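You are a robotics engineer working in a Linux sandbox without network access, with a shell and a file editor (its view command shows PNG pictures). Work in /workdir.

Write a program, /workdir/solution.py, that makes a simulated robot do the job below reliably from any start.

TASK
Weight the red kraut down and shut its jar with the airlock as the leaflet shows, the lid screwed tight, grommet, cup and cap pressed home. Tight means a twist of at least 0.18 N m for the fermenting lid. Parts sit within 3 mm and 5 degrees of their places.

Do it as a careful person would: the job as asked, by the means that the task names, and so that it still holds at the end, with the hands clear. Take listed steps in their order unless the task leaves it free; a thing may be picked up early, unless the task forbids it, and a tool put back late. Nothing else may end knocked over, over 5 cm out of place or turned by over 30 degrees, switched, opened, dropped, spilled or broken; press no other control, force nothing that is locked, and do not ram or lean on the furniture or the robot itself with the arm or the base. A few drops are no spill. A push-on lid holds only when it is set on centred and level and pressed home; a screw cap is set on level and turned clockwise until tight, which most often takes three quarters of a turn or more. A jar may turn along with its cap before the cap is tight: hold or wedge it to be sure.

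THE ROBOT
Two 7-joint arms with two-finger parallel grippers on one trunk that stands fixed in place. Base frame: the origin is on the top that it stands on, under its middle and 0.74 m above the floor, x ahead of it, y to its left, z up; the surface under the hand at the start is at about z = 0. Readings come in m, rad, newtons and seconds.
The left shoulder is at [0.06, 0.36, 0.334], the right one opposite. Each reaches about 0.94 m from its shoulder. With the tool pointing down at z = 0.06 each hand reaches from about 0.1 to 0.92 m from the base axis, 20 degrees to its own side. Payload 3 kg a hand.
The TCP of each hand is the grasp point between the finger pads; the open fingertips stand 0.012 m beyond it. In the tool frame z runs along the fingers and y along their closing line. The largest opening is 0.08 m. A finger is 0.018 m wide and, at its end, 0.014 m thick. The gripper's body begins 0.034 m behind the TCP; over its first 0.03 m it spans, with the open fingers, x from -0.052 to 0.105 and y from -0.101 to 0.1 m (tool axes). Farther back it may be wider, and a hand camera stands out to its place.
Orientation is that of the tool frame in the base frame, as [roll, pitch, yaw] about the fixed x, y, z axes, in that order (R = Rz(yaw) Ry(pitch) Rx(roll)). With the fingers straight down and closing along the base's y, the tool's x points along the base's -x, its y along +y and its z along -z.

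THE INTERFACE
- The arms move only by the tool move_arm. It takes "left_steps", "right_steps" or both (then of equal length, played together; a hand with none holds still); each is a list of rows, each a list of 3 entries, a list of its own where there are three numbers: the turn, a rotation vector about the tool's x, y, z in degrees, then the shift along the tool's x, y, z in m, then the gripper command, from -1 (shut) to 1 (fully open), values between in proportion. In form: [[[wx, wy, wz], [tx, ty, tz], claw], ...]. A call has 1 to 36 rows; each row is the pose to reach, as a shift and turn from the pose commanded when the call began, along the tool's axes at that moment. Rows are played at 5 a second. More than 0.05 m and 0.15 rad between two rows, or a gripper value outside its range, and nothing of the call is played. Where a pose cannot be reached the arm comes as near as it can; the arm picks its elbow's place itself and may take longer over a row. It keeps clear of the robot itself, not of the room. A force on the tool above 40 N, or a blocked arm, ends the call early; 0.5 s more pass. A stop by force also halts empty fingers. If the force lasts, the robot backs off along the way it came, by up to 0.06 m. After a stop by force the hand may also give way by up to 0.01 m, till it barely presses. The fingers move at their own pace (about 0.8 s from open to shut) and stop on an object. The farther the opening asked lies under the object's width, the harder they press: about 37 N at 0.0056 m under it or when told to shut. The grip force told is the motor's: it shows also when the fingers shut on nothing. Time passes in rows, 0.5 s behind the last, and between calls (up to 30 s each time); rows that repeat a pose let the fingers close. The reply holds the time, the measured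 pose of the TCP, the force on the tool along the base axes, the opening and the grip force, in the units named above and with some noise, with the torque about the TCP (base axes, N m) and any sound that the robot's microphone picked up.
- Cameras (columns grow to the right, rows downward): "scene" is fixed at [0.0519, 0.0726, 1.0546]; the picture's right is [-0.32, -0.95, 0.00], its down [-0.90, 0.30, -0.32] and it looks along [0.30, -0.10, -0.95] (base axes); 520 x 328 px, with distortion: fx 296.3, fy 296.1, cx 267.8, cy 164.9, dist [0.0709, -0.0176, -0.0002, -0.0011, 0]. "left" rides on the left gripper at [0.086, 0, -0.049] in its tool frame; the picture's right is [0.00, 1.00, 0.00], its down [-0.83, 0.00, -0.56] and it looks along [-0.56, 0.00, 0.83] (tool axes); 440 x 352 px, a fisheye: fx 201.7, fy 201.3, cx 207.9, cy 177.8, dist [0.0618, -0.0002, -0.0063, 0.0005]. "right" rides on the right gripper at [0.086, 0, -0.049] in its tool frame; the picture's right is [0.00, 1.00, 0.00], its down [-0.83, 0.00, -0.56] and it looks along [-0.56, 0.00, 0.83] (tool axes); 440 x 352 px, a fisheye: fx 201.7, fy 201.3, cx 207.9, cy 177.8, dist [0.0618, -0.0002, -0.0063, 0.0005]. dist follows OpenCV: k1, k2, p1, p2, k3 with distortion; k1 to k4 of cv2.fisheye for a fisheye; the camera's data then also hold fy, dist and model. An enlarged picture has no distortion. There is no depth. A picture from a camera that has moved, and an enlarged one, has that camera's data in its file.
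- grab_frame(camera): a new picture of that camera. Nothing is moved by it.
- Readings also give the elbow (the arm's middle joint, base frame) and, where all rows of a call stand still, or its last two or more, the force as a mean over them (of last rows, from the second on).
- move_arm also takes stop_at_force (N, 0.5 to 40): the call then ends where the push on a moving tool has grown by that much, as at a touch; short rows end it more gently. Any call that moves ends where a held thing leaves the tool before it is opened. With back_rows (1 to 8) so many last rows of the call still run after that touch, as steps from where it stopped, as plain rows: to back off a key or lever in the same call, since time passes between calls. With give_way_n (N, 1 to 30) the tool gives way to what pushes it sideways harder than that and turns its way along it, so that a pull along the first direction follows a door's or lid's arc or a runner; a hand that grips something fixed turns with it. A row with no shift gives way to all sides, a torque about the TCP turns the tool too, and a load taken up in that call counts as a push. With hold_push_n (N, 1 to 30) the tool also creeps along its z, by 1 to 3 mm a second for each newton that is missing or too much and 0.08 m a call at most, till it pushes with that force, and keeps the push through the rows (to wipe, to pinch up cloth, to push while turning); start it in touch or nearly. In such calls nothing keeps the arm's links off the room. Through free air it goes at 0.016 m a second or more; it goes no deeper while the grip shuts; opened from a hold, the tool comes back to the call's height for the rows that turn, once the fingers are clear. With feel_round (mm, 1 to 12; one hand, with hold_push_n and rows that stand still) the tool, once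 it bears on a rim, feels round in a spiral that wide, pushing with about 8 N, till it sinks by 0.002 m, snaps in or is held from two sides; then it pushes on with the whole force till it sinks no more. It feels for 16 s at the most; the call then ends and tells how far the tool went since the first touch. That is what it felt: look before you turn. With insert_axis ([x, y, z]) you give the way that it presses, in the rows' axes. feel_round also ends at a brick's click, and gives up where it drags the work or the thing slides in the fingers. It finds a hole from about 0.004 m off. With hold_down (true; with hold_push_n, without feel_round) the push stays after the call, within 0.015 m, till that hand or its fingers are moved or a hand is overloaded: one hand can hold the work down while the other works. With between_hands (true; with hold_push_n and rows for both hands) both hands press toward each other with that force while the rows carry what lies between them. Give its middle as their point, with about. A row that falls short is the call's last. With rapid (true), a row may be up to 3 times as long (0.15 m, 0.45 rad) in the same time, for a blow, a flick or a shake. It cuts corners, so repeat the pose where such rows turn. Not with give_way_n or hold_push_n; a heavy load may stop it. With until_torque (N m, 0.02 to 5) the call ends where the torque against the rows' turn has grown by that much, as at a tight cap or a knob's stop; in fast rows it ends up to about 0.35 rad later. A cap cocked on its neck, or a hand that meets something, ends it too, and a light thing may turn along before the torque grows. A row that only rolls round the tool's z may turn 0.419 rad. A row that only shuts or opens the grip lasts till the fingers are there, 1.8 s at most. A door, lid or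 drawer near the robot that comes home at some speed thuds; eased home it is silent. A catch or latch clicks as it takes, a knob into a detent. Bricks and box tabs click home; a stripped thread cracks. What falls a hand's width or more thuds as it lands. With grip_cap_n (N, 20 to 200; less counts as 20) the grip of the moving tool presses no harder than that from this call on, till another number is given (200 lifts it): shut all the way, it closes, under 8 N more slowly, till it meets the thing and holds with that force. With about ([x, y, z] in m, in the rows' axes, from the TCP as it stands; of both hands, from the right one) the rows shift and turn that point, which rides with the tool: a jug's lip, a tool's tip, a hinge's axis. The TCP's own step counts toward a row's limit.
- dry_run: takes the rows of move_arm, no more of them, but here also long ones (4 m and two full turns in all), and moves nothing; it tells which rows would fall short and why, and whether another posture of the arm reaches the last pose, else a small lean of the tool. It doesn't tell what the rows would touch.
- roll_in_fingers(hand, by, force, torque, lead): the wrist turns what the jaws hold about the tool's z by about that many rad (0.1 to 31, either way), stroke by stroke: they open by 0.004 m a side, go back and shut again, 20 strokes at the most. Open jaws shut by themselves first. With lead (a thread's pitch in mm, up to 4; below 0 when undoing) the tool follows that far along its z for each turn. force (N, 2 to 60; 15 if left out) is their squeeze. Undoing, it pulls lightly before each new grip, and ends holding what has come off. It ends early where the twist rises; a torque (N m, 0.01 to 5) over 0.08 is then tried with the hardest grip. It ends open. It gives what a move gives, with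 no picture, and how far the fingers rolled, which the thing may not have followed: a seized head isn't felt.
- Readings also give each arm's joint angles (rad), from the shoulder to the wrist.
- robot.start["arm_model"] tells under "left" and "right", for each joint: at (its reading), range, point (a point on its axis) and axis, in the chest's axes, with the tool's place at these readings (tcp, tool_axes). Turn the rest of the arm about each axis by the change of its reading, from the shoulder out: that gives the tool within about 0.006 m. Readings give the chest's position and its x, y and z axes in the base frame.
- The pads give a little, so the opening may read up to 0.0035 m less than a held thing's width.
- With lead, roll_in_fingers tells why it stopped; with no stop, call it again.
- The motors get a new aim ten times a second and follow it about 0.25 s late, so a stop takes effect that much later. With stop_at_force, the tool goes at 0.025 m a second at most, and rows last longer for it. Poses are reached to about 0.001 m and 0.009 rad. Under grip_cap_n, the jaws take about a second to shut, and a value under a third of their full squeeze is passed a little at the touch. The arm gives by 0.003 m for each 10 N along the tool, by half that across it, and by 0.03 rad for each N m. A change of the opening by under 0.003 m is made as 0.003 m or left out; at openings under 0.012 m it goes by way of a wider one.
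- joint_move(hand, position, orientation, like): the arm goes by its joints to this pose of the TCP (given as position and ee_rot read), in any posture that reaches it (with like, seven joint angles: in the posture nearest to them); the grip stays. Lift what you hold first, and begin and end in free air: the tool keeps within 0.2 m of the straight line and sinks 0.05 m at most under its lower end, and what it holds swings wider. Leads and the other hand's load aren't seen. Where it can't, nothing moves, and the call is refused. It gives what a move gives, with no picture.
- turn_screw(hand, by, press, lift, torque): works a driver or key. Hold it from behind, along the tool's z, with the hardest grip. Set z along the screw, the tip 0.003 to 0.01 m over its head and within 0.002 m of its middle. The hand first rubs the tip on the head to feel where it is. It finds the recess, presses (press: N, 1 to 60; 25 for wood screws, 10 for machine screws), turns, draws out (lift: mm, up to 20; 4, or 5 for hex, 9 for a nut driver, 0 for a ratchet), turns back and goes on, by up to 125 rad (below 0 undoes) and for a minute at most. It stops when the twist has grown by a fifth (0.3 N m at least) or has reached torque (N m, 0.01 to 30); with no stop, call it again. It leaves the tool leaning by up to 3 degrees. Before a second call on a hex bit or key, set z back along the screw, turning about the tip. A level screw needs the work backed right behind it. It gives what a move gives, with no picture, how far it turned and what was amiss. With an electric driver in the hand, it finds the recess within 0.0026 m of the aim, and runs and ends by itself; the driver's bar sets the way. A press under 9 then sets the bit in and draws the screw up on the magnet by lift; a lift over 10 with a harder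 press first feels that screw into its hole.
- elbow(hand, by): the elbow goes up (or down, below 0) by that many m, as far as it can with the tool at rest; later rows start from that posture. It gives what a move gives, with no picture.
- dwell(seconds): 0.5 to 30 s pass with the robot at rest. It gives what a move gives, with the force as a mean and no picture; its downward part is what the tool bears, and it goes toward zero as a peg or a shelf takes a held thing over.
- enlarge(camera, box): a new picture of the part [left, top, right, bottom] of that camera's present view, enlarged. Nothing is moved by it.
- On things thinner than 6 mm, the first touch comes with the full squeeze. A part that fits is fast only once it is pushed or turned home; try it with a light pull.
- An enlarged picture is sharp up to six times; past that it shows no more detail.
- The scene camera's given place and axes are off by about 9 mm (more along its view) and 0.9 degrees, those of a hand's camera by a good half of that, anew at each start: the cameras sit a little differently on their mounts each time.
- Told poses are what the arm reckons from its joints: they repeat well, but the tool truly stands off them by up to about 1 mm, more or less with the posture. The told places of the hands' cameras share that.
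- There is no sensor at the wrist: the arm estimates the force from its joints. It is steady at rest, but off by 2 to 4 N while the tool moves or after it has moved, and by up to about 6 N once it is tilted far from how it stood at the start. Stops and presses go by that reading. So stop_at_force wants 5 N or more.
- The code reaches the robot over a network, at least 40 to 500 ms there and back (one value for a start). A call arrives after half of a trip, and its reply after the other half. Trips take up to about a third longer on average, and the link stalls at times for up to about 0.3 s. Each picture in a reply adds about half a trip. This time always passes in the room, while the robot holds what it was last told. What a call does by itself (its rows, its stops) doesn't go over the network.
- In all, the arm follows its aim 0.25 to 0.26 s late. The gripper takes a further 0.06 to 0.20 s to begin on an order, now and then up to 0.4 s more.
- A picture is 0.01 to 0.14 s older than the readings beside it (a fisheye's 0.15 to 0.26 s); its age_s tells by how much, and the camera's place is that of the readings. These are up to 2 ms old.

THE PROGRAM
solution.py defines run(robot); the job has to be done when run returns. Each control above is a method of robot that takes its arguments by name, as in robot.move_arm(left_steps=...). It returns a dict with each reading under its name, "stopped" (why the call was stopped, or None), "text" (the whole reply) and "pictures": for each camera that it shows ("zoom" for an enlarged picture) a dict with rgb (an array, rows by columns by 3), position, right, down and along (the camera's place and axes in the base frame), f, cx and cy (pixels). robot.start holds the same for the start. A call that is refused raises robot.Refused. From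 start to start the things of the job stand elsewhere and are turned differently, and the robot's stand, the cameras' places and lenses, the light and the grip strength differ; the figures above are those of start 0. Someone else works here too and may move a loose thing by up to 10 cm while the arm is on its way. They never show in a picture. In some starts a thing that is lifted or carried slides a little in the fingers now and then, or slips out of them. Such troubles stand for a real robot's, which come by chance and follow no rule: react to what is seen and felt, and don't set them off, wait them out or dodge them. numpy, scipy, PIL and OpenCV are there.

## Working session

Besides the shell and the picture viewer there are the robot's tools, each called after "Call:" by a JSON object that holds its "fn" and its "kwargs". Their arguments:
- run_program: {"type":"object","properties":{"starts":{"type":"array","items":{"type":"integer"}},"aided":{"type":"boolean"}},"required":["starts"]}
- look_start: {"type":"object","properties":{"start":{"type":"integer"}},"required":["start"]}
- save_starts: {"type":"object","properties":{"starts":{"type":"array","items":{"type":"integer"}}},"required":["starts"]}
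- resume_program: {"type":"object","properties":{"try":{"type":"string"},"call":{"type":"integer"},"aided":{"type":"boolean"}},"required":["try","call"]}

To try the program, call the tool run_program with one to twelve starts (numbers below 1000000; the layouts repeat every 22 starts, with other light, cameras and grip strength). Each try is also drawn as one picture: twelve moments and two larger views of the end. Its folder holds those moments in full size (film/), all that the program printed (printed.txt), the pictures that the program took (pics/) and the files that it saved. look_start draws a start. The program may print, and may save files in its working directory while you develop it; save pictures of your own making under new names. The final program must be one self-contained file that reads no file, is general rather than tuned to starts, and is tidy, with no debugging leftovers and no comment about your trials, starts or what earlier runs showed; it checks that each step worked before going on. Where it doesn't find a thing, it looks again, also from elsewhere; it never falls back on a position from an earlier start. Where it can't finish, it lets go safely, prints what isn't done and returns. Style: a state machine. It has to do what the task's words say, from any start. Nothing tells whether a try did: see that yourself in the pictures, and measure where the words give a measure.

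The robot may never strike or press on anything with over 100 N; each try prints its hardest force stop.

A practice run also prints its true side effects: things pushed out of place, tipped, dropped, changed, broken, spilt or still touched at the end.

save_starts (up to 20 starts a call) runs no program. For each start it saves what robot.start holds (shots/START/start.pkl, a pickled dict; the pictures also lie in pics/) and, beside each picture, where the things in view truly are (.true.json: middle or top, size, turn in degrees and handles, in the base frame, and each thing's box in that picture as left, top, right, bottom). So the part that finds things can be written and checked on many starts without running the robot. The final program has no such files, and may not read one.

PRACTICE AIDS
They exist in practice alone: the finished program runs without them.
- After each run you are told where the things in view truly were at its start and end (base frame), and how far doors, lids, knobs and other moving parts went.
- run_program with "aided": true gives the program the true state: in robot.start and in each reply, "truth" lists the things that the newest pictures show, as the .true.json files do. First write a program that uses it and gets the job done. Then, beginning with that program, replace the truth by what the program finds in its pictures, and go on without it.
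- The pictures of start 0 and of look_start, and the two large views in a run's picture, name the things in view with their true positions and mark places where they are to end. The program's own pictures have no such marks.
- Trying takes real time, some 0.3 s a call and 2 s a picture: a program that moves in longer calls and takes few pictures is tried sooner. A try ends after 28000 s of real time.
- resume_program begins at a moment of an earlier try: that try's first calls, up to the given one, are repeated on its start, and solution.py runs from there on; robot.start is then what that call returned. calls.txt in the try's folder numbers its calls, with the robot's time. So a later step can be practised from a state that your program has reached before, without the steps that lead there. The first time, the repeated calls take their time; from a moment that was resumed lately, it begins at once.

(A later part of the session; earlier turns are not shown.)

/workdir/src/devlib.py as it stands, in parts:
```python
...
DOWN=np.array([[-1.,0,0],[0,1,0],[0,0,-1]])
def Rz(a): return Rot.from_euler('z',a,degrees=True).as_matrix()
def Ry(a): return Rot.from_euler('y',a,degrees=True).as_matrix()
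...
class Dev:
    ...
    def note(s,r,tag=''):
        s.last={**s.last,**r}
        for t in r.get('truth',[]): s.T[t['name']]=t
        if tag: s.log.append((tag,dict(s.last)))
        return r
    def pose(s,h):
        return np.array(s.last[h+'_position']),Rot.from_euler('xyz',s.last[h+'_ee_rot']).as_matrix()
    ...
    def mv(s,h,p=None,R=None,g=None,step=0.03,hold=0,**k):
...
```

View /workdir/v/m.png

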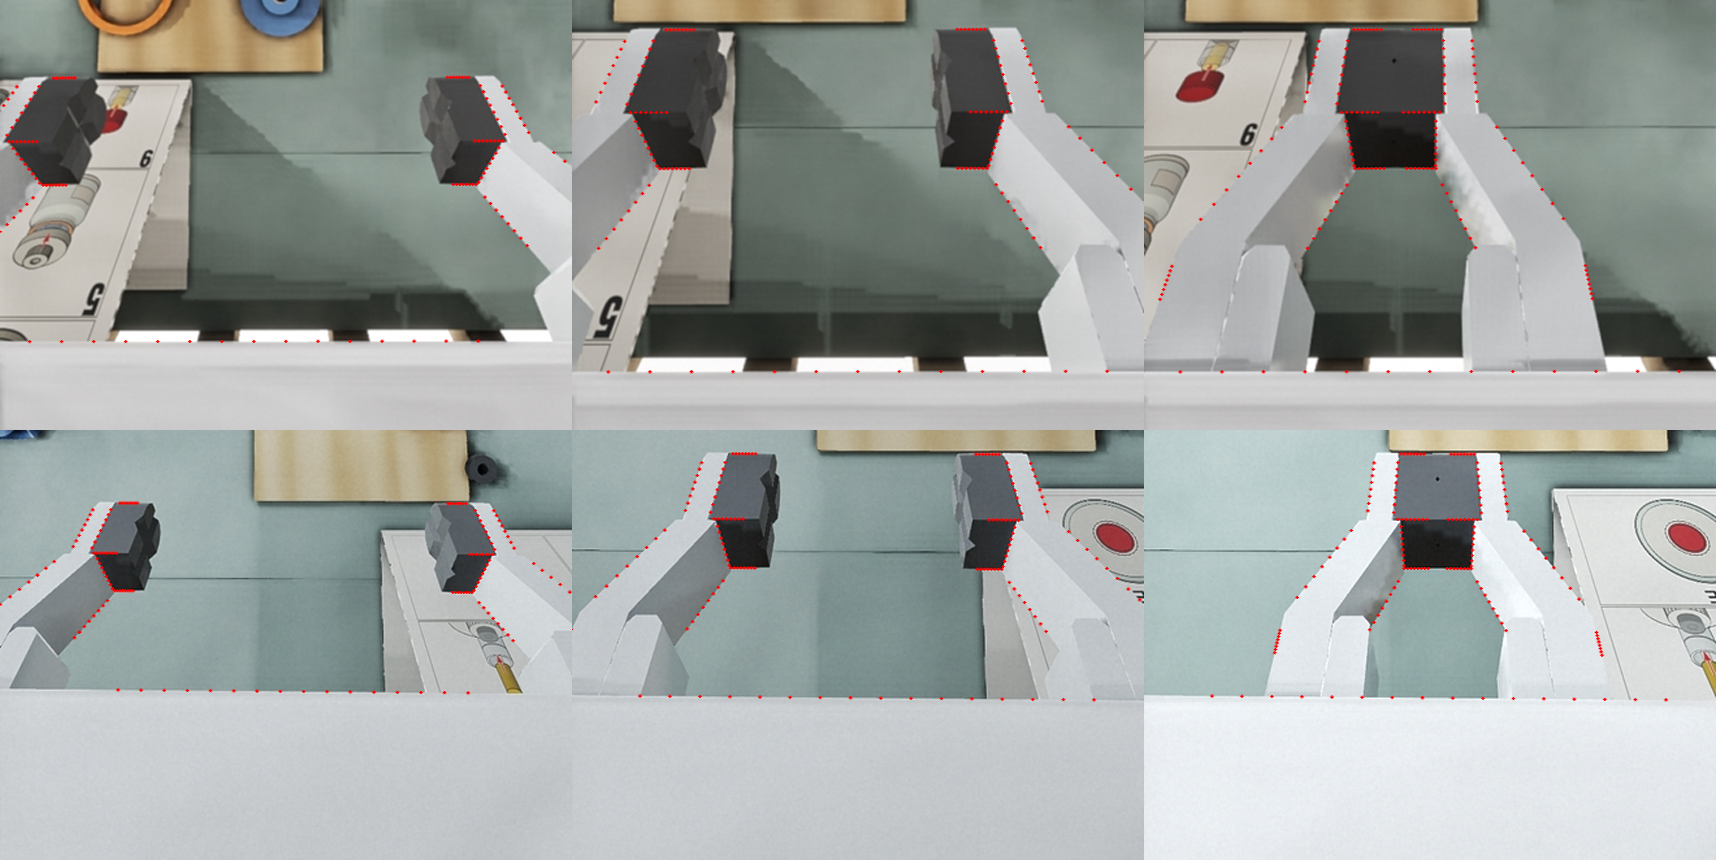

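```bash
cd /workdir
cat > /tmp/e.py <<'E'
import sys
def run(robot):
    sys.stdout=open('out.txt','w')
    D=Dev(robot)
    def dry(h,p,R):
        p0,R0=D.pose(h); t=time.time()
        try:
            r=robot.dry_run(**{h+'_steps':[[np.degrees(Rot.from_matrix(R0.T@R).as_rotvec()).tolist(),(R0.T@(np.array(p)-p0)).tolist(),1]]})
            print('DRY',h,p,{k:v for k,v in r.items() if k not in('pictures','truth')},'%.2f'%(time.time()-t))
        except robot.Refused as e: print('REF',e)
    D.mv('left',[0.38,0.38,0.36],DOWN)
    D.mv('right',[0.38,-0.38,0.36],DOWN)
    for yaw in (0,90,-90,170):
        dry('left',[0.152,0.237,0.03],Rz(yaw)@DOWN)
    dry('right',[0.152,0.237,0.03],Rz(60)@DOWN)
    dry('right',[0.24,-0.3,0.04],Rz(0)@DOWN)
    dry('right',[0.24,-0.3,0.04],Rz(170)@DOWN)
    dry('right',[0.05,0.0,0.2],Rz(0)@DOWN)
    dry('right',[0.38,0.3,0.36],Rz(0)@DOWN)
    D.mv('right',[0.3,0.0,0.25],Rz(50)@DOWN,hold=1)
    for i in range(3):
        r=D.note(robot.dwell(seconds=0.5)); print(r['right_position'],r['right_ee_rot'],r['right_force'])
    for d in ([3e-4,0,0],[3e-4,0,0],[-3e-4,0,0],[-3e-4,0,0],[0,5e-4,0],[0,-5e-4,0],[0,0,5e-4],[0,0,-5e-4],[.001,0,0],[-.001,0,0],[0,.002,0],[0,-.002,0],[0,0,-.02],[0,0,.02]):
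        p0,R0=D.pose('right'); D.mv('right',p0+d); print('   asked',np.array(d)*1e3,'got',((D.pose('right')[0]-p0)*1e3).round(1),np.degrees(Rot.from_matrix(R0.T@D.pose('right')[1]).as_rotvec()).round(2))
    for p,R in (([0.3,0,0.25],Rz(90)@Ry(-45)@DOWN),([0.3,0,0.25],Rz(90)@Ry(45)@DOWN),([0.3,0,0.25],Rz(0)@Ry(45)@DOWN),([0.3,0,0.25],Rz(-60)@Ry(45)@DOWN),([0.35,-0.25,0.2],Rz(-60)@Ry(45)@DOWN),([0.35,-0.25,0.2],Rz(-120)@Ry(45)@DOWN),([0.38,-0.38,0.36],Rz(-90)@DOWN),([0.38,-0.38,0.36],DOWN)):
        D.mv('right',p,R); print('   q',D.last['right_joint angles'],np.degrees(Rot.from_matrix(R.T@D.pose('right')[1]).magnitude()).round(1),D.last['text'].split('right_elbow')[1].split('\n')[1][:150])
    sys.stdout.close(); sys.stdout=sys.__stdout__
E
cat src/devlib.py /tmp/e.py > solution.py
```

```text
(no output)
```

Call:
{"fn": "run_program", "kwargs": {"starts": [4], "aided": true}}

```text
start 4: the program ran to its end; ended at 44 s after 37 calls; force stops 0; side effects: none; picture: runs/009_start4/film.png
truly, at the start (base frame, m): kraut jar middle [0.269, -0.009, 0.061], turned -91.0 degrees; packing disc middle [0.152, 0.237, 0.022], turned 100.0 degrees; pickling weight middle [0.284, 0.318, 0.024], turned -6.0 degrees; jar seal middle [0.397, 0.141, 0.015], turned 113.0 degrees; airlock bell middle [0.32, -0.165, 0.029], turned -31.0 degrees; fermenting lid middle [0.236, -0.204, 0.03], turned -89.0 degrees; rubber grommet middle [0.423, -0.201, 0.02], turned 150.0 degrees; airlock cup middle [0.409, -0.262, 0.028], turned 135.0 degrees; airlock cap middle [0.343, -0.31, 0.023], turned -86.0 degrees; kraut jar leaflet middle [0.577, 0.064, 0.133], turned -92.0 degrees; kraut jar parts board middle [0.315, 0.23, 0.005], turned -90.0 degrees
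truly, at the end (base frame, m): kraut jar middle [0.269, -0.009, 0.061], turned -91.0 degrees; packing disc middle [0.152, 0.237, 0.022], turned 100.0 degrees; pickling weight middle [0.284, 0.318, 0.024], turned -6.0 degrees; jar seal middle [0.397, 0.141, 0.015], turned 113.0 degrees; airlock bell middle [0.32, -0.165, 0.029], turned -31.0 degrees; fermenting lid middle [0.236, -0.204, 0.03], turned -89.0 degrees; rubber grommet middle [0.423, -0.201, 0.02], turned 150.0 degrees; airlock cup middle [0.409, -0.262, 0.028], turned 135.0 degrees; airlock cap middle [0.343, -0.31, 0.023], turned -86.0 degrees; kraut jar parts board middle [0.311, -0.233, 0.015], turned -89.0 degrees; kraut jar parts board middle [0.315, 0.23, 0.005], turned -90.0 degrees; blue t-shirt middle [0.285, -0.566, 0.028], its own corners (two of the hem, then the upper outer ends) [[0.222, -0.548, 0.002], [0.251, -0.635, 0.002], [0.281, -0.662, 0.001], [0.241, -0.484, 0.001]], the middle of its top edge [0.385, -0.587, 0.002], 20% lying open
```

```bash
cd /workdir; cat runs/009*/out.txt | cut -c1-620 | grep -v "^mv"
```

```text
DRY left [0.152, 0.237, 0.03] {'stopped': None, 'text': 'left hand would fall short: row 1 (row 1: joint 4 at its end (1 is at the shoulder); short by 0.259 m and 0.0 rad; no clear posture reaches the last pose from here; it does with the tool turned by [0.367, 0.367, 0.0] rad about the base axes)', 'left hand would fall short': 'row 1 (row 1: joint 4 at its end (1 is at the shoulder); short by 0.259 m and 0.0 rad; no clear posture reaches the last pose from here; it does with the tool turned by [0.367, 0.367, 0.0] rad about the base axes)'} 0.24
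DRY left [0.152, 0.237, 0.03] {'stopped': None, 'text': "left hand would fall short: row 1 (row 1: the arm would meet the robot's body; short by 0.26 m and 0.96 rad; no clear posture reaches the last pose from here; it does with the tool turned by [0.192, 0.192, 0.0] rad about the base axes)", 'left hand would fall short': "row 1 (row 1: the arm would meet the robot's body; short by 0.26 m and 0.96 rad; no clear posture reaches the last pose from here; it does with the tool turned by [0.192, 0.192, 0.0] rad about the base axes)"} 0.27
DRY left [0.152, 0.237, 0.03] {'stopped': None, 'text': "left hand would fall short: row 1 (row 1: the arm would meet the robot's body; short by 0.265 m and 0.977 rad; no clear posture reaches the last pose from here; it does with the tool turned by [0.0, 0.524, 0.0] rad about the base axes)", 'left hand would fall short': "row 1 (row 1: the arm would meet the robot's body; short by 0.265 m and 0.977 rad; no clear posture reaches the last pose from here; it does with the tool turned by [0.0, 0.524, 0.0] rad about the base axes)"} 0.26
DRY left [0.152, 0.237, 0.03] {'stopped': None, 'text': "left hand would fall short: row 1 (row 1: the arm would meet the robot's body; short by 0.261 m and 1.815 rad; no clear posture reaches the last pose from here; it does with the tool turned by [0.052, 0.262, 0.0] rad about the base axes)", 'left hand would fall short': "row 1 (row 1: the arm would meet the robot's body; short by 0.261 m and 1.815 rad; no clear posture reaches the last pose from here; it does with the tool turned by [0.052, 0.262, 0.0] rad about the base axes)"} 0.29
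DRY right [0.152, 0.237, 0.03] {'stopped': None, 'text': "right hand would fall short: row 1 (row 1: the arm would meet the robot's body; short by 0.054 m and 0.07 rad; no clear posture reaches the last pose from here)", 'right hand would fall short': "row 1 (row 1: the arm would meet the robot's body; short by 0.054 m and 0.07 rad; no clear posture reaches the last pose from here)"} 0.64
DRY right [0.24, -0.3, 0.04] {'stopped': None, 'text': "right hand would fall short: row 1 (row 1: the arm would meet the robot's body; short by 0.187 m and 0.0 rad; no clear posture reaches the last pose from here; it does with the tool turned by [-0.367, 0.367, 0.0] rad about the base axes)", 'right hand would fall short': "row 1 (row 1: the arm would meet the robot's body; short by 0.187 m and 0.0 rad; no clear posture reaches the last pose from here; it does with the tool turned by [-0.367, 0.367, 0.0] rad about the base axes)"} 0.25
DRY right [0.24, -0.3, 0.04] {'stopped': None, 'text': "right hand would fall short: row 1 (row 1: the arm would meet the robot's body; short by 0.185 m and 1.536 rad; another posture of the arm reaches the last pose)", 'right hand would fall short': "row 1 (row 1: the arm would meet the robot's body; short by 0.185 m and 1.536 rad; another posture of the arm reaches the last pose)"} 0.31
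DRY right [0.05, 0.0, 0.2] {'stopped': None, 'text': "right hand would fall short: row 1 (row 1: the arm would meet the robot's body; short by 0.058 m and 0.0 rad; no clear posture reaches the last pose from here; it does with the tool turned by [-0.367, 0.367, 0.0] rad about the base axes)", 'right hand would fall short': "row 1 (row 1: the arm would meet the robot's body; short by 0.058 m and 0.0 rad; no clear posture reaches the last pose from here; it does with the tool turned by [-0.367, 0.367, 0.0] rad about the base axes)"} 0.33
DRY right [0.38, 0.3, 0.36] {'stopped': None, 'text': 'right hand would fall short: row 1 (row 1: the arm would meet the other arm; short by 0.04 m and 0.0 rad; no clear posture reaches the last pose from here; it does with the tool turned by [0.262, 0.0, 0.0] rad about the base axes)', 'right hand would fall short': 'row 1 (row 1: the arm would meet the other arm; short by 0.04 m and 0.0 rad; no clear posture reaches the last pose from here; it does with the tool turned by [0.262, 0.0, 0.0] rad about the base axes)'} 0.33
[0.3004, 0.0003, 0.2515] [3.135, -0.003, -2.274] [1.4, -1.9, 2.3]
[0.3004, 0.0003, 0.2516] [3.135, -0.003, -2.274] [1.2, -1.8, 2.4]
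[0.3004, 0.0003, 0.2516] [3.135, -0.003, -2.274] [1.2, -1.8, 2.3]
   asked [0.3 0.  0. ] got [0. 0. 0.] [0. 0. 0.]
   asked [0.3 0.  0. ] got [ 1.   0.6 -0.3] [0. 0. 0.]
   asked [-0.3  0.   0. ] got [0.  0.1 0.1] [0. 0. 0.]
   asked [-0.3  0.   0. ] got [-1.  -0.6  0.1] [0. 0. 0.]
   asked [0.  0.5 0. ] got [ 0.   0.  -0.1] [0. 0. 0.]
   asked [ 0.  -0.5  0. ] got [ 0.1 -0.1  0. ] [0. 0. 0.]
   asked [0.  0.  0.5] got [0.  0.1 1. ] [0. 0. 0.]
   asked [ 0.   0.  -0.5] got [-0.1  0.2 -0.9] [0. 0. 0.]
   asked [1. 0. 0.] got [ 1.4 -0.4 -0.4] [0. 0. 0.]
   asked [-1.  0.  0.] got [-1.3  0.4  0.5] [0. 0. 0.]
   asked [0. 2. 0.] got [ 0.5  1.3 -0.5] [0. 0. 0.]
   asked [ 0. -2.  0.] got [-0.5 -1.4  0.5] [-0.   -0.06 -0.  ]
   asked [  0.   0. -20.] got [  0.2  -0.3 -19.8] [0.   0.06 0.  ]
   asked [ 0.  0. 20.] got [-0.2 -0.1 19.8] [-0.   -0.06 -0.  ]
   q [1.145, -0.337, -0.159, 2.768, 1.506, 0.36, -1.976] 0.4 right joints allow a turn about the tool's z of: [4.014, -1.571]
   q [0.709, 0.216, 0.443, 2.037, -0.367, 1.662, -0.272] 0.5 right joints allow a turn about the tool's z of: [2.269, -4.189]
   q [0.511, 0.11, 0.25, 2.185, 0.49, 1.489, 0.569] 0.6 right joints allow a turn about the tool's z of: [1.396, -4.189]
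   q [0.501, -0.244, 0.26, 2.644, 1.155, 0.925, 0.972] 0.2 right joints allow a turn about the tool's z of: [1.047, -4.538]
   q [0.131, -0.246, -0.119, 2.763, 0.707, 1.173, 0.593] 0.4 right joints allow a turn about the tool's z of: [1.396, -4.363]
   q [-0.209, -0.545, 0.309, 3.032, 1.312, 0.953, 0.841] 18.9 right hand out of reach, approached as far as the arm can: row 7 (row 7: joint 4 at its end (1 is at the shoulder); short by 0.0 m and 0.087 rad)
   q [-0.546, -0.824, 0.408, 2.66, 0.307, 1.279, 1.22] 0.2 right joints allow a turn about the tool's z of: [1.571, -6.109]
   q [-0.154, -0.754, 0.08, 2.674, 0.058, 1.22, -0.122] 0.4 right joints allow a turn about the tool's z of: [3.142, -4.538]
```

```bash
cd /workdir
cat > /tmp/c.py <<'E'
import pickle,numpy as np,cv2
def pr(p,P):
    A=np.array([p['right'],p['down'],p['along']]); q=(np.array(P,float)-p['position'])@A.T
    ok=(q[:,2]>0.1)&(np.hypot(q[:,0],q[:,1])<1.1*q[:,2])
    u,_=cv2.projectPoints(q,np.zeros(3),np.zeros(3),np.array([[p['f'],0,p['cx']],[0,p['fy'],p['cy']],[0,0,1]]),p['dist']); return u[ok,0]
ims=[]
for s in (4,7,17,14):
    p=pickle.load(open(f'shots/{s}/start.pkl','rb'))['pictures']['scene']; im=cv2.resize(p['rgb'][...,::-1],None,fx=1.6,fy=1.6)
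    def line(a,b,c):
        for u in pr(p,np.linspace(a,b,25)): cv2.circle(im,tuple((u*1.6).astype(int)),1,c,-1)
    line([-0.1,0.55,0],[0.7,0.55,0],(0,0,255)); line([0.7,0.55,0],[0.7,-0.9,0],(0,0,255));line([-0.1,0.55,0],[-0.1,-0.9,0],(0,0,255))
    line([-0.02,0,0],[-0.02,0,1.0],(0,255,255)); line([0.7,0.55,0],[0.7,0.55,0.9],(255,0,0)); line([0.55,0.55,0.8],[0.55,-0.9,0.8],(255,0,255))
    line([-0.5,0.7,-0.74],[0.7,0.7,-0.74],(0,255,0))
    ims.append(im)
cv2.imwrite('v/m.png',np.vstack([np.hstack(ims[:2]),np.hstack(ims[2:])]))
E
python3 /tmp/c.py
```

```text
(no output)
```

View /workdir/v/m.png

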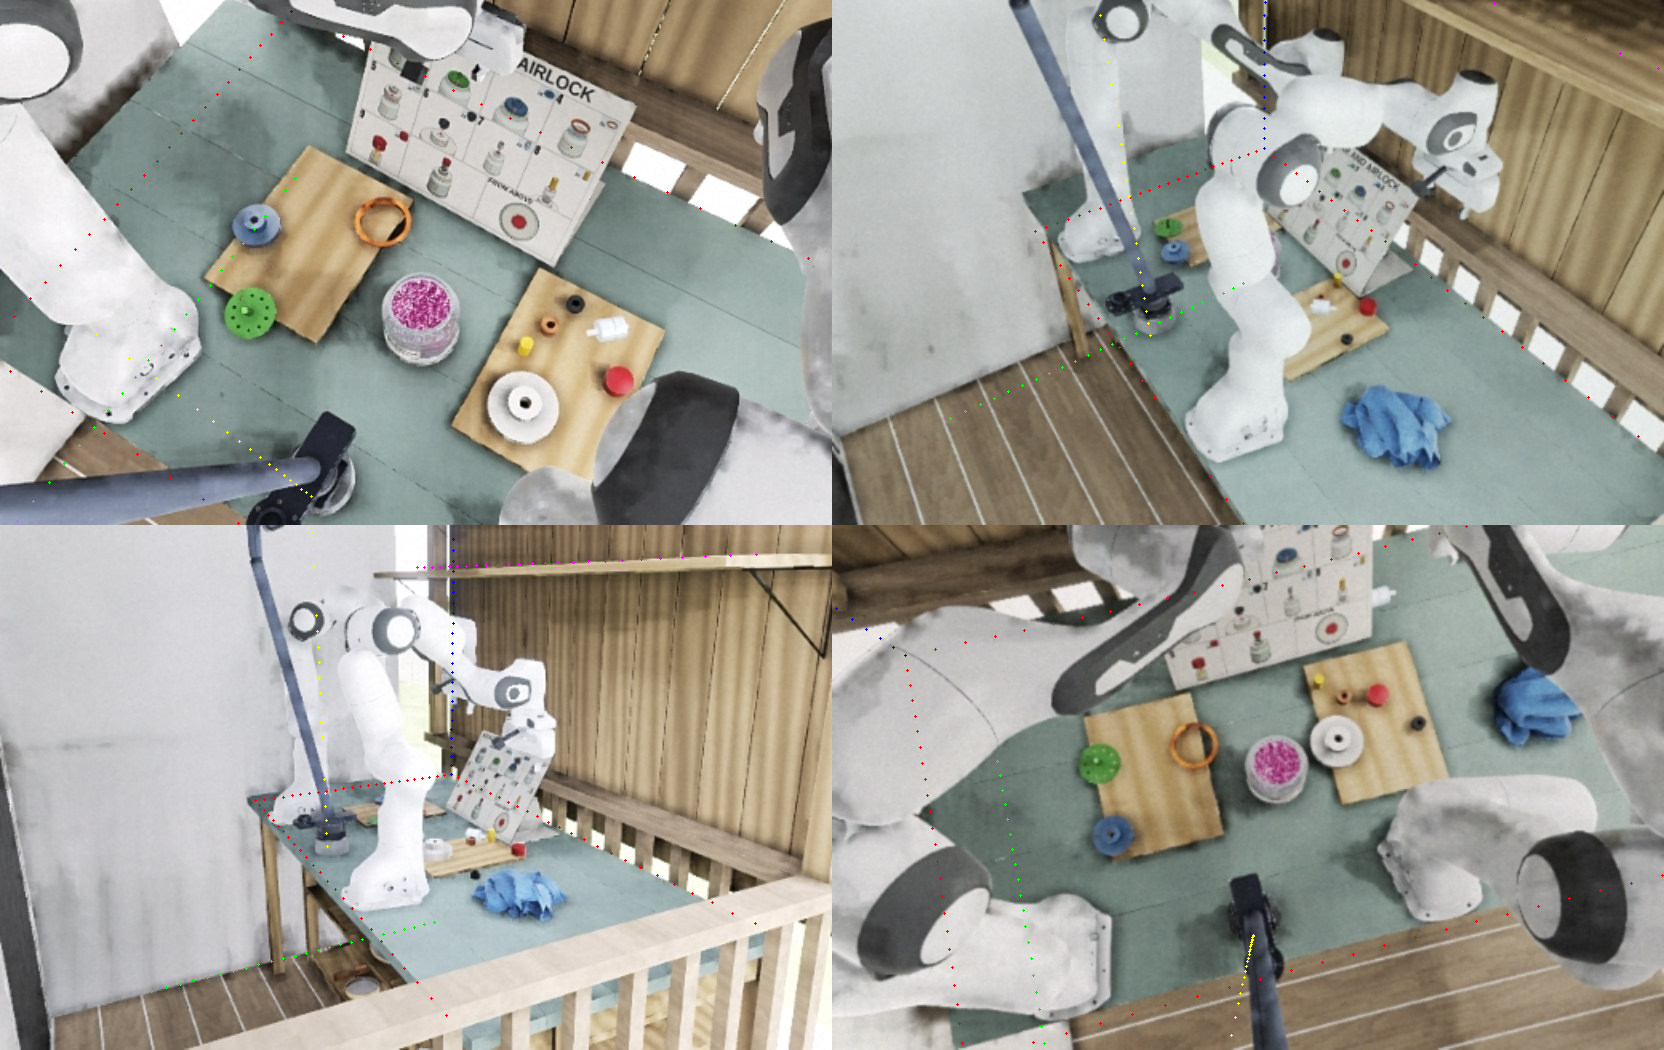

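```bash
cd /workdir && ls -la . src v | head -120 && cat src/devlib.py
```

```text
.:
total 48
drwxr-xr-x  8 agent agent 4096 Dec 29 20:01 .
drwxr-xr-x 22 root  root  4096 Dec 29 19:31 ..
-rw-r--r--  1 agent agent  676 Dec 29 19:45 mont.py
drwxr-xr-x  2 agent agent 4096 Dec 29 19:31 pics
drwxr-xr-x 17 agent agent 4096 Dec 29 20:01 runs
drwxr-xr-x 22 agent agent 4096 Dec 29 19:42 shots
-rw-r--r--  1 agent agent 4787 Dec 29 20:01 solution.py
drwxr-xr-x  2 agent agent 4096 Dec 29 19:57 src
drwxr-xr-x  3 agent agent 4096 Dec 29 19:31 start0
drwxr-xr-x  2 agent agent 4096 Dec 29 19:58 v

src:
total 28
drwxr-xr-x 2 agent agent 4096 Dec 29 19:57 .
drwxr-xr-x 8 agent agent 4096 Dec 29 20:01 ..
-rw-r--r-- 1 agent agent 2531 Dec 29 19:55 ba.py
-rw-r--r-- 1 agent agent 2840 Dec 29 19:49 devlib.py
-rw-r--r-- 1 agent agent 2371 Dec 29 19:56 fing.py
-rw-r--r-- 1 agent agent 5192 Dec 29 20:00 fing2.py

v:
total 19644
drwxr-xr-x 2 agent agent    4096 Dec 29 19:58 .
drwxr-xr-x 8 agent agent    4096 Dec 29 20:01 ..
-rw-r--r-- 1 agent agent    8597 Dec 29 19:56 ba.pkl
-rw-r--r-- 1 agent agent    2122 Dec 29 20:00 fing.pkl
-rw-r--r-- 1 agent agent 2520172 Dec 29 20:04 m.png
-rw-r--r-- 1 agent agent 2705875 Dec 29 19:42 sc0.png
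-rw-r--r-- 1 agent agent 2883242 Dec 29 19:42 sc1.png
-rw-r--r-- 1 agent agent 2792644 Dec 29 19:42 sc2.png
-rw-r--r-- 1 agent agent 2817514 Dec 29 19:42 sc3.png
-rw-r--r-- 1 agent agent 2880388 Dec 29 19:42 sc4.png
-rw-r--r-- 1 agent agent 3481222 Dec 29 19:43 sc_all.png
import numpy as np, cv2, json, pickle, time
from scipy.spatial.transform import Rotation as Rot
DOWN=np.array([[-1.,0,0],[0,1,0],[0,0,-1]])
def Rz(a): return Rot.from_euler('z',a,degrees=True).as_matrix()
def Ry(a): return Rot.from_euler('y',a,degrees=True).as_matrix()
def Rx(a): return Rot.from_euler('x',a,degrees=True).as_matrix()
CP=np.array([0.086,0,-0.049]); CR=np.array([[0,1,0],[-0.8264,0,-0.5631],[-0.5631,0,0.8264]]).T
def proj(pic,P):
    R=np.array([pic['right'],pic['down'],pic['along']]); q=(np.atleast_2d(P)-pic['position'])@R.T
    if pic.get('model')=='fisheye':
        r=np.hypot(q[:,0],q[:,1]); th=np.arctan2(r,q[:,2]); k=pic['dist']; t2=th*th
        d=th*(1+t2*(k[0]+t2*(k[1]+t2*(k[2]+t2*k[3]))))/np.maximum(r,1e-9)
        return np.c_[pic['f']*q[:,0]*d+pic['cx'],pic['fy']*q[:,1]*d+pic['cy']]
    return np.c_[pic['f']*q[:,0]/q[:,2]+pic['cx'],pic['f']*q[:,1]/q[:,2]+pic['cy']]
class Dev:
    def __init__(s,robot):
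        s.r=robot; s.last=robot.start; s.g={'left':1,'right':1}; s.log=[]; s.T={}
        s.note(robot.start)
        s.lens={h:robot.start['pictures'].get(h) for h in ('left','right')}
    def note(s,r,tag=''):
        s.last={**s.last,**r}
        for t in r.get('truth',[]): s.T[t['name']]=t
        if tag: s.log.append((tag,dict(s.last)))
        return r
    def pose(s,h):
        return np.array(s.last[h+'_position']),Rot.from_euler('xyz',s.last[h+'_ee_rot']).as_matrix()
    def jm(s,h,p,R,**k):
        return s.note(s.r.joint_move(hand=h,position=list(map(float,p)),orientation=Rot.from_matrix(R).as_euler('xyz').tolist(),**k))
    def mv(s,h,p=None,R=None,g=None,step=0.03,hold=0,**k):
        p0,R0=s.pose(h)
        p=p0 if p is None else np.array(p); R=R0 if R is None else R
        if g is not None: s.g[h]=g
        d=R0.T@(p-p0); w=Rot.from_matrix(R0.T@R).as_rotvec()
        n=int(max(1,np.ceil(np.linalg.norm(d)/step),np.ceil(np.linalg.norm(w)/0.13)))
        rows=[[np.degrees(w*i/n).tolist(),(d*i/n).tolist(),s.g[h]] for i in range(1,n+1)]
        rows+=[rows[-1]]*hold
        t=time.time()
        r=s.note(s.r.move_arm(**{h+'_steps':rows},**k))
        print('mv',h,np.round(p,4),'->',r[h+'_position'],'F',r[h+'_force'],'T',r[h+'_torque'],'w',r[h+'_width'],r[h+'_gripper_force'],r['stopped'],list(r['pictures']),'%.1f'%(time.time()-t),'clk',r['clock'])
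        return r
    def cam(s,h):
        p,R=s.pose(h); c=dict(s.lens[h]); A=R@CR
        c.update(position=p+R@CP,right=A[:,0],down=A[:,1],along=A[:,2]); return c
    def zoom(s,h,P,rad,tag):
        c=s.cam(h); u=proj(c,P)[0]; half=max(36,c['f']*rad/np.linalg.norm(P-c['position']))
        box=[int(max(0,u[0]-half)),int(max(0,u[1]-half)),int(min(440,u[0]+half)),int(min(352,u[1]+half))]
        r=s.note(s.r.enlarge(camera=h,box=box),tag); return r
    def save(s):
        pickle.dump(s.log,open('log.pkl','wb'))
```

```bash
cd /workdir && cat src/fing2.py && ls runs && ls shots/0 shots/0/pics && cat shots/0/pics/*scene*.true.json | head -60
```

```text
import pickle,numpy as np,cv2,glob,sys
from scipy.spatial.transform import Rotation as Rot
from scipy.optimize import least_squares
np.set_printoptions(precision=2,suppress=True,linewidth=160)
ba=pickle.load(open('v/ba.pkl','rb'))
data=[]
for (d,h),(x,cov) in ba.items():
    log=pickle.load(open(d+'/log.pkl','rb')); pics=[]; P=[];Rs=[]
    for t,r in log:
        if t.endswith(h):
            p=r['pictures']['zoom']; R=Rot.from_euler('xyz',r[h+'_ee_rot']).as_matrix(); A=np.array([p['right'],p['down'],p['along']]).T
            P.append(R.T@(p['position']-r[h+'_position'])); Rs.append(R.T@A)
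        if t=='fing_'+h: pics.append((r['pictures']['zoom'],r[h+'_width']))
    x=x[:6].copy(); x[3]-=0.25/450*1; x[4]+=0.25/450
    CR=Rot.from_euler('zyx',[90,-34.21,0],degrees=True).as_matrix(); N=np.array([0.086,0,-0.049]); e=CR.T@(np.median(P,0)-N)
    CP=N+CR[:,2]*(e[2] if e[2]>0.0012 else 0)
    data.append(dict(d=d,h=h,x=x,x0=x.copy(),cov=cov[:6,:6],pics=pics,CP=CP,CR=CR,wc=-0.0021))
    0 and print(d,h,data[-1]['CP']*1e3,np.std(P,0)*1e3,np.degrees(Rot.from_matrix(Rs).mean().as_euler('zyx')),[w for _,w in pics])
def proj(P,pic,D,x):
    c=D['CP']+D['CR']@x[:3]; A=D['CR']@Rot.from_rotvec(x[3:6]).as_matrix(); q=(P-c)@A
    return q[:,:2]/q[:,2:]*pic['f']+[pic['cx']-0.5,pic['cy']-0.5]
SEG=np.array([
 [8.75,9.3,-4.5,8.75,9.3,7],[7.5,4,10.6,7.5,9,10.6],[8.75,3,-5.8,8.75,8.5,-5.8],[-8.75,3,-5.8,-8.75,8,-5.8],[-7,7.9,-5.8,7,7.9,-5.8],
 [8.9,17,-8,10.3,24,-20],[10.5,26,-25,10.5,26,-28],[-8.9,9.3,-8,-9.8,15,-16],[8.75,14.3,-4,8.75,14.3,7],[14,-30,-33.7,14,30,-33.7]])*1e-3
def pts(S,w,n=8):
    out=[];ids=[]
    for k,s in enumerate(S):
        for sg in ((1,-1) if k<len(S)-1 else (1,)):
            t=np.linspace(0,1,n if k<len(S)-1 else 2*n)[:,None]; P=s[:3]*(1-t)+s[3:]*t; T=np.tile(s[3:]-s[:3],(len(t),1))
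            if k<len(S)-1: P[:,1]=sg*(P[:,1]+w/2); T[:,1]*=sg
            out.append(np.c_[P,T]); ids+=[k]*len(t)
    o=np.vstack(out); return o[:,:3],o[:,3:],np.array(ids)
def draw(S,sel):
    rows=[]
    for k in sel:
        D=data[k]; ims=[]
        for pic,w in D['pics']:
            im=cv2.resize(pic['rgb'][...,::-1],None,fx=1.3,fy=1.3,interpolation=cv2.INTER_CUBIC)
            for u in proj(pts(S,w if w>0 else D['wc'])[0],pic,D,D['x']): cv2.circle(im,tuple(np.round(((u+.5)*1.3-.5)*16).astype(int)),16,(0,0,255),-1,cv2.LINE_AA,4)
            ims.append(im[90:520])
        rows.append(np.hstack(ims))
    cv2.imwrite('v/m.png',np.vstack(rows))
def search(img,u,n,reach):
    s=np.arange(-reach-1,reach+1.01,0.5); t=np.c_[-n[:,1],n[:,0]]
    prof=0
    for o in (-1,0,1):
        m=(u+o*t)[:,None,:]+s[None,:,None]*n[:,None,:]
        prof=prof+cv2.remap(img,m.astype(np.float32),None,cv2.INTER_LINEAR,borderMode=cv2.BORDER_REPLICATE)/3
    g=np.linalg.norm(prof[:,2:]-prof[:,:-2],axis=2); s=s[1:-1]
    k=np.argmax(g[:,1:-1]*np.exp(-.5*(s[1:-1]/reach)**2),1)+1; i=np.arange(len(k))
    a,b,c=g[i,k-1],g[i,k],g[i,k+1]; off=s[k]+0.5*np.clip(0.5*(a-c)/np.minimum(a-2*b+c,-1e-6),-1,1)
    ok=(b>5)&(b>=a)&(b>=c)&(u>4).all(1)&(u<435).all(1)
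    return off,ok
S=SEG.copy()
free=np.ones_like(S,bool)
for reach in (9,6,4,3,2,2):
    obs=[]
    for k,D in enumerate(data):
        for pic,w in D['pics']:
            img=cv2.GaussianBlur(pic['rgb'].astype(np.float32),(0,0),0.6)
            P,T,ids=pts(S,w if w>0 else D['wc']); u=proj(P,pic,D,D['x']); t=proj(P+T*0.01,pic,D,D['x'])-u; t/=np.linalg.norm(t,axis=1)[:,None]; n=np.c_[-t[:,1],t[:,0]]
            off,ok=search(img,u,n,reach); obs.append((k,pic,w,u+off[:,None]*n,n,ok,ids))
    def unpack(v):
        S=SEG+v[:60].reshape(10,6)
        for k in (1,2,3,9): S[k,3]=S[k,0]; S[k,5]=S[k,2]
        return S
    def f(v,detail=False):
        S=unpack(v); X=v[60:].reshape(-1,7); out=[]
        for k,pic,w,tg,n,ok,ids in obs:
            out.append(((proj(pts(S,w if w>0 else X[k][6])[0],pic,data[k],X[k])-tg)*n).sum(1)*ok/0.3)
        if detail: return out
        e=np.concatenate(out)*W
        pri=[np.linalg.solve(np.linalg.cholesky(D['cov']),x[:6]-D['x0']) for D,x in zip(data,X)]
        along=[(v[:60].reshape(10,6)[:,3*j:3*j+3]*(SEG[:,3:]-SEG[:,:3])/np.linalg.norm(SEG[:,3:]-SEG[:,:3],axis=1)[:,None]).sum(1)/1e-5 for j in (0,1)]
        return np.concatenate([e,np.concatenate(pri),v[:60]/0.003,*along])
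    v=np.r_[(S-SEG).ravel(),np.concatenate([np.r_[D['x'],D['wc']] for D in data])]
    for it in range(2):
        W=1/np.sqrt(1+(np.concatenate(f(v,True))/max(1,reach/1.5))**2)*0.4
        r0=f(v); J=np.array([(f(v+1e-8*e)-r0)/1e-8 for e in np.eye(len(v))]).T
        v=v-np.linalg.solve(J.T@J,J.T@r0)
    S=unpack(v)
    for D,x in zip(data,v[60:].reshape(-1,7)): D['x']=x[:6]; D['wc']=x[6]
    out=f(v,True); e=np.concatenate(out)*0.3; ids=np.concatenate([o[6] for o in obs]); ok=np.concatenate([o[5] for o in obs])
    print(reach,'mad by seg',np.array([np.median(abs(e[ok&(ids==k)])) for k in range(10)]),np.array([ok[ids==k].mean() for k in range(10)]),flush=True)
print(repr(S*1e3))
for D in data: print(D['d'],D['h'],(D['x']-D['x0'])[:3]*1e3,np.degrees((D['x']-D['x0'])[3:]),D['wc'].round(5))
draw(S,[0,5]); pickle.dump((S,[(D['d'],D['h'],D['x']) for D in data]),open('v/fing.pkl','wb'))
002_start2
003_start0
004_start0
005_start0
006_start0
007_start0
008_start0
008_start1
008_start2
008_start3
008_start4
008_start5
008_start8
008_start9
009_start4
shots/0:
pics
start.pkl

shots/0/pics:
000_left.json
000_left.png
000_left.true.json
000_right.json
000_right.png
000_right.true.json
000_scene.json
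000_scene.png
000_scene.true.json
{"time_s": 0.0, "things": [{"name": "kraut jar", "centre": [0.203, -0.033, 0.061], "size": [0.119, 0.119, 0.122], "yaw": 104.0, "tilt": 0, "foot_top_z": [0.0, 0.122], "box": [270, 191, 306, 230]}, {"name": "packing disc", "centre": [0.189, 0.237, 0.025], "size": [0.082, 0.082, 0.03], "yaw": -22.0, "tilt": 0, "foot_top_z": [0.01, 0.04], "box": [203, 230, 227, 256]}, {"name": "pickling weight", "centre": [0.391, 0.299, 0.024], "size": [0.077, 0.077, 0.028], "yaw": 140.0, "tilt": 0, "foot_top_z": [0.01, 0.038], "box": [171, 183, 194, 205]}, {"name": "jar seal", "centre": [0.381, 0.149, 0.015], "size": [0.094, 0.094, 0.01], "yaw": 173.0, "tilt": 0, "foot_top_z": [0.01, 0.021], "box": [210, 170, 237, 195]}, {"name": "airlock bell", "centre": [0.321, -0.121, 0.029], "size": [0.019, 0.019, 0.038], "yaw": 38.0, "tilt": 0, "foot_top_z": [0.01, 0.048], "box": [296, 169, 302, 177]}, {"name": "fermenting lid", "centre": [0.274, -0.221, 0.03], "size": [0.104, 0.104, 0.04], "yaw": 113.0, "tilt": 0, "foot_top_z": [0.01, 0.05], "box": [314, 162, 345, 190]}, {"name": "rubber grommet", "centre": [0.257, -0.387, 0.01], "size": [0.028, 0.028, 0.02], "yaw": 78.0, "tilt": 180, "foot_top_z": [0.0, 0.02], "box": [368, 162, 376, 171]}, {"name": "airlock cup", "centre": [0.391, -0.134, 0.028], "size": [0.035, 0.035, 0.066], "yaw": -114.0, "tilt": 90, "foot_top_z": [0.01, 0.045], "box": [286, 149, 304, 160]}, {"name": "airlock cap", "centre": [0.405, -0.231, 0.023], "size": [0.042, 0.042, 0.025], "yaw": 75.0, "tilt": 0, "foot_top_z": [0.01, 0.035], "box": [312, 138, 324, 150]}, {"name": "kraut jar leaflet", "centre": [0.57, 0.0, 0.133], "size": [0.42, 0.193, 0.265], "yaw": -90.0, "tilt": 0, "foot_top_z": [0.0, 0.265], "box": [167, 56, 306, 166]}, {"name": "blue t-shirt",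 "centre": [0.285, -0.566, 0.028], "corners": [[0.194, -0.488, 0.013], [0.27, -0.677, 0.011], [0.402, -0.614, 0.007], [0.29, -0.466, 0.038]], "top_z": 0.073, "own_corners": [[0.222, -0.548, 0.002], [0.251, -0.635, 0.002], [0.281, -0.662, 0.001], [0.241, -0.484, 0.001]], "lies_open": 0.2, "neck": [0.385, -0.587, 0.002], "box": [387, 114, 447, 173]}]}
```

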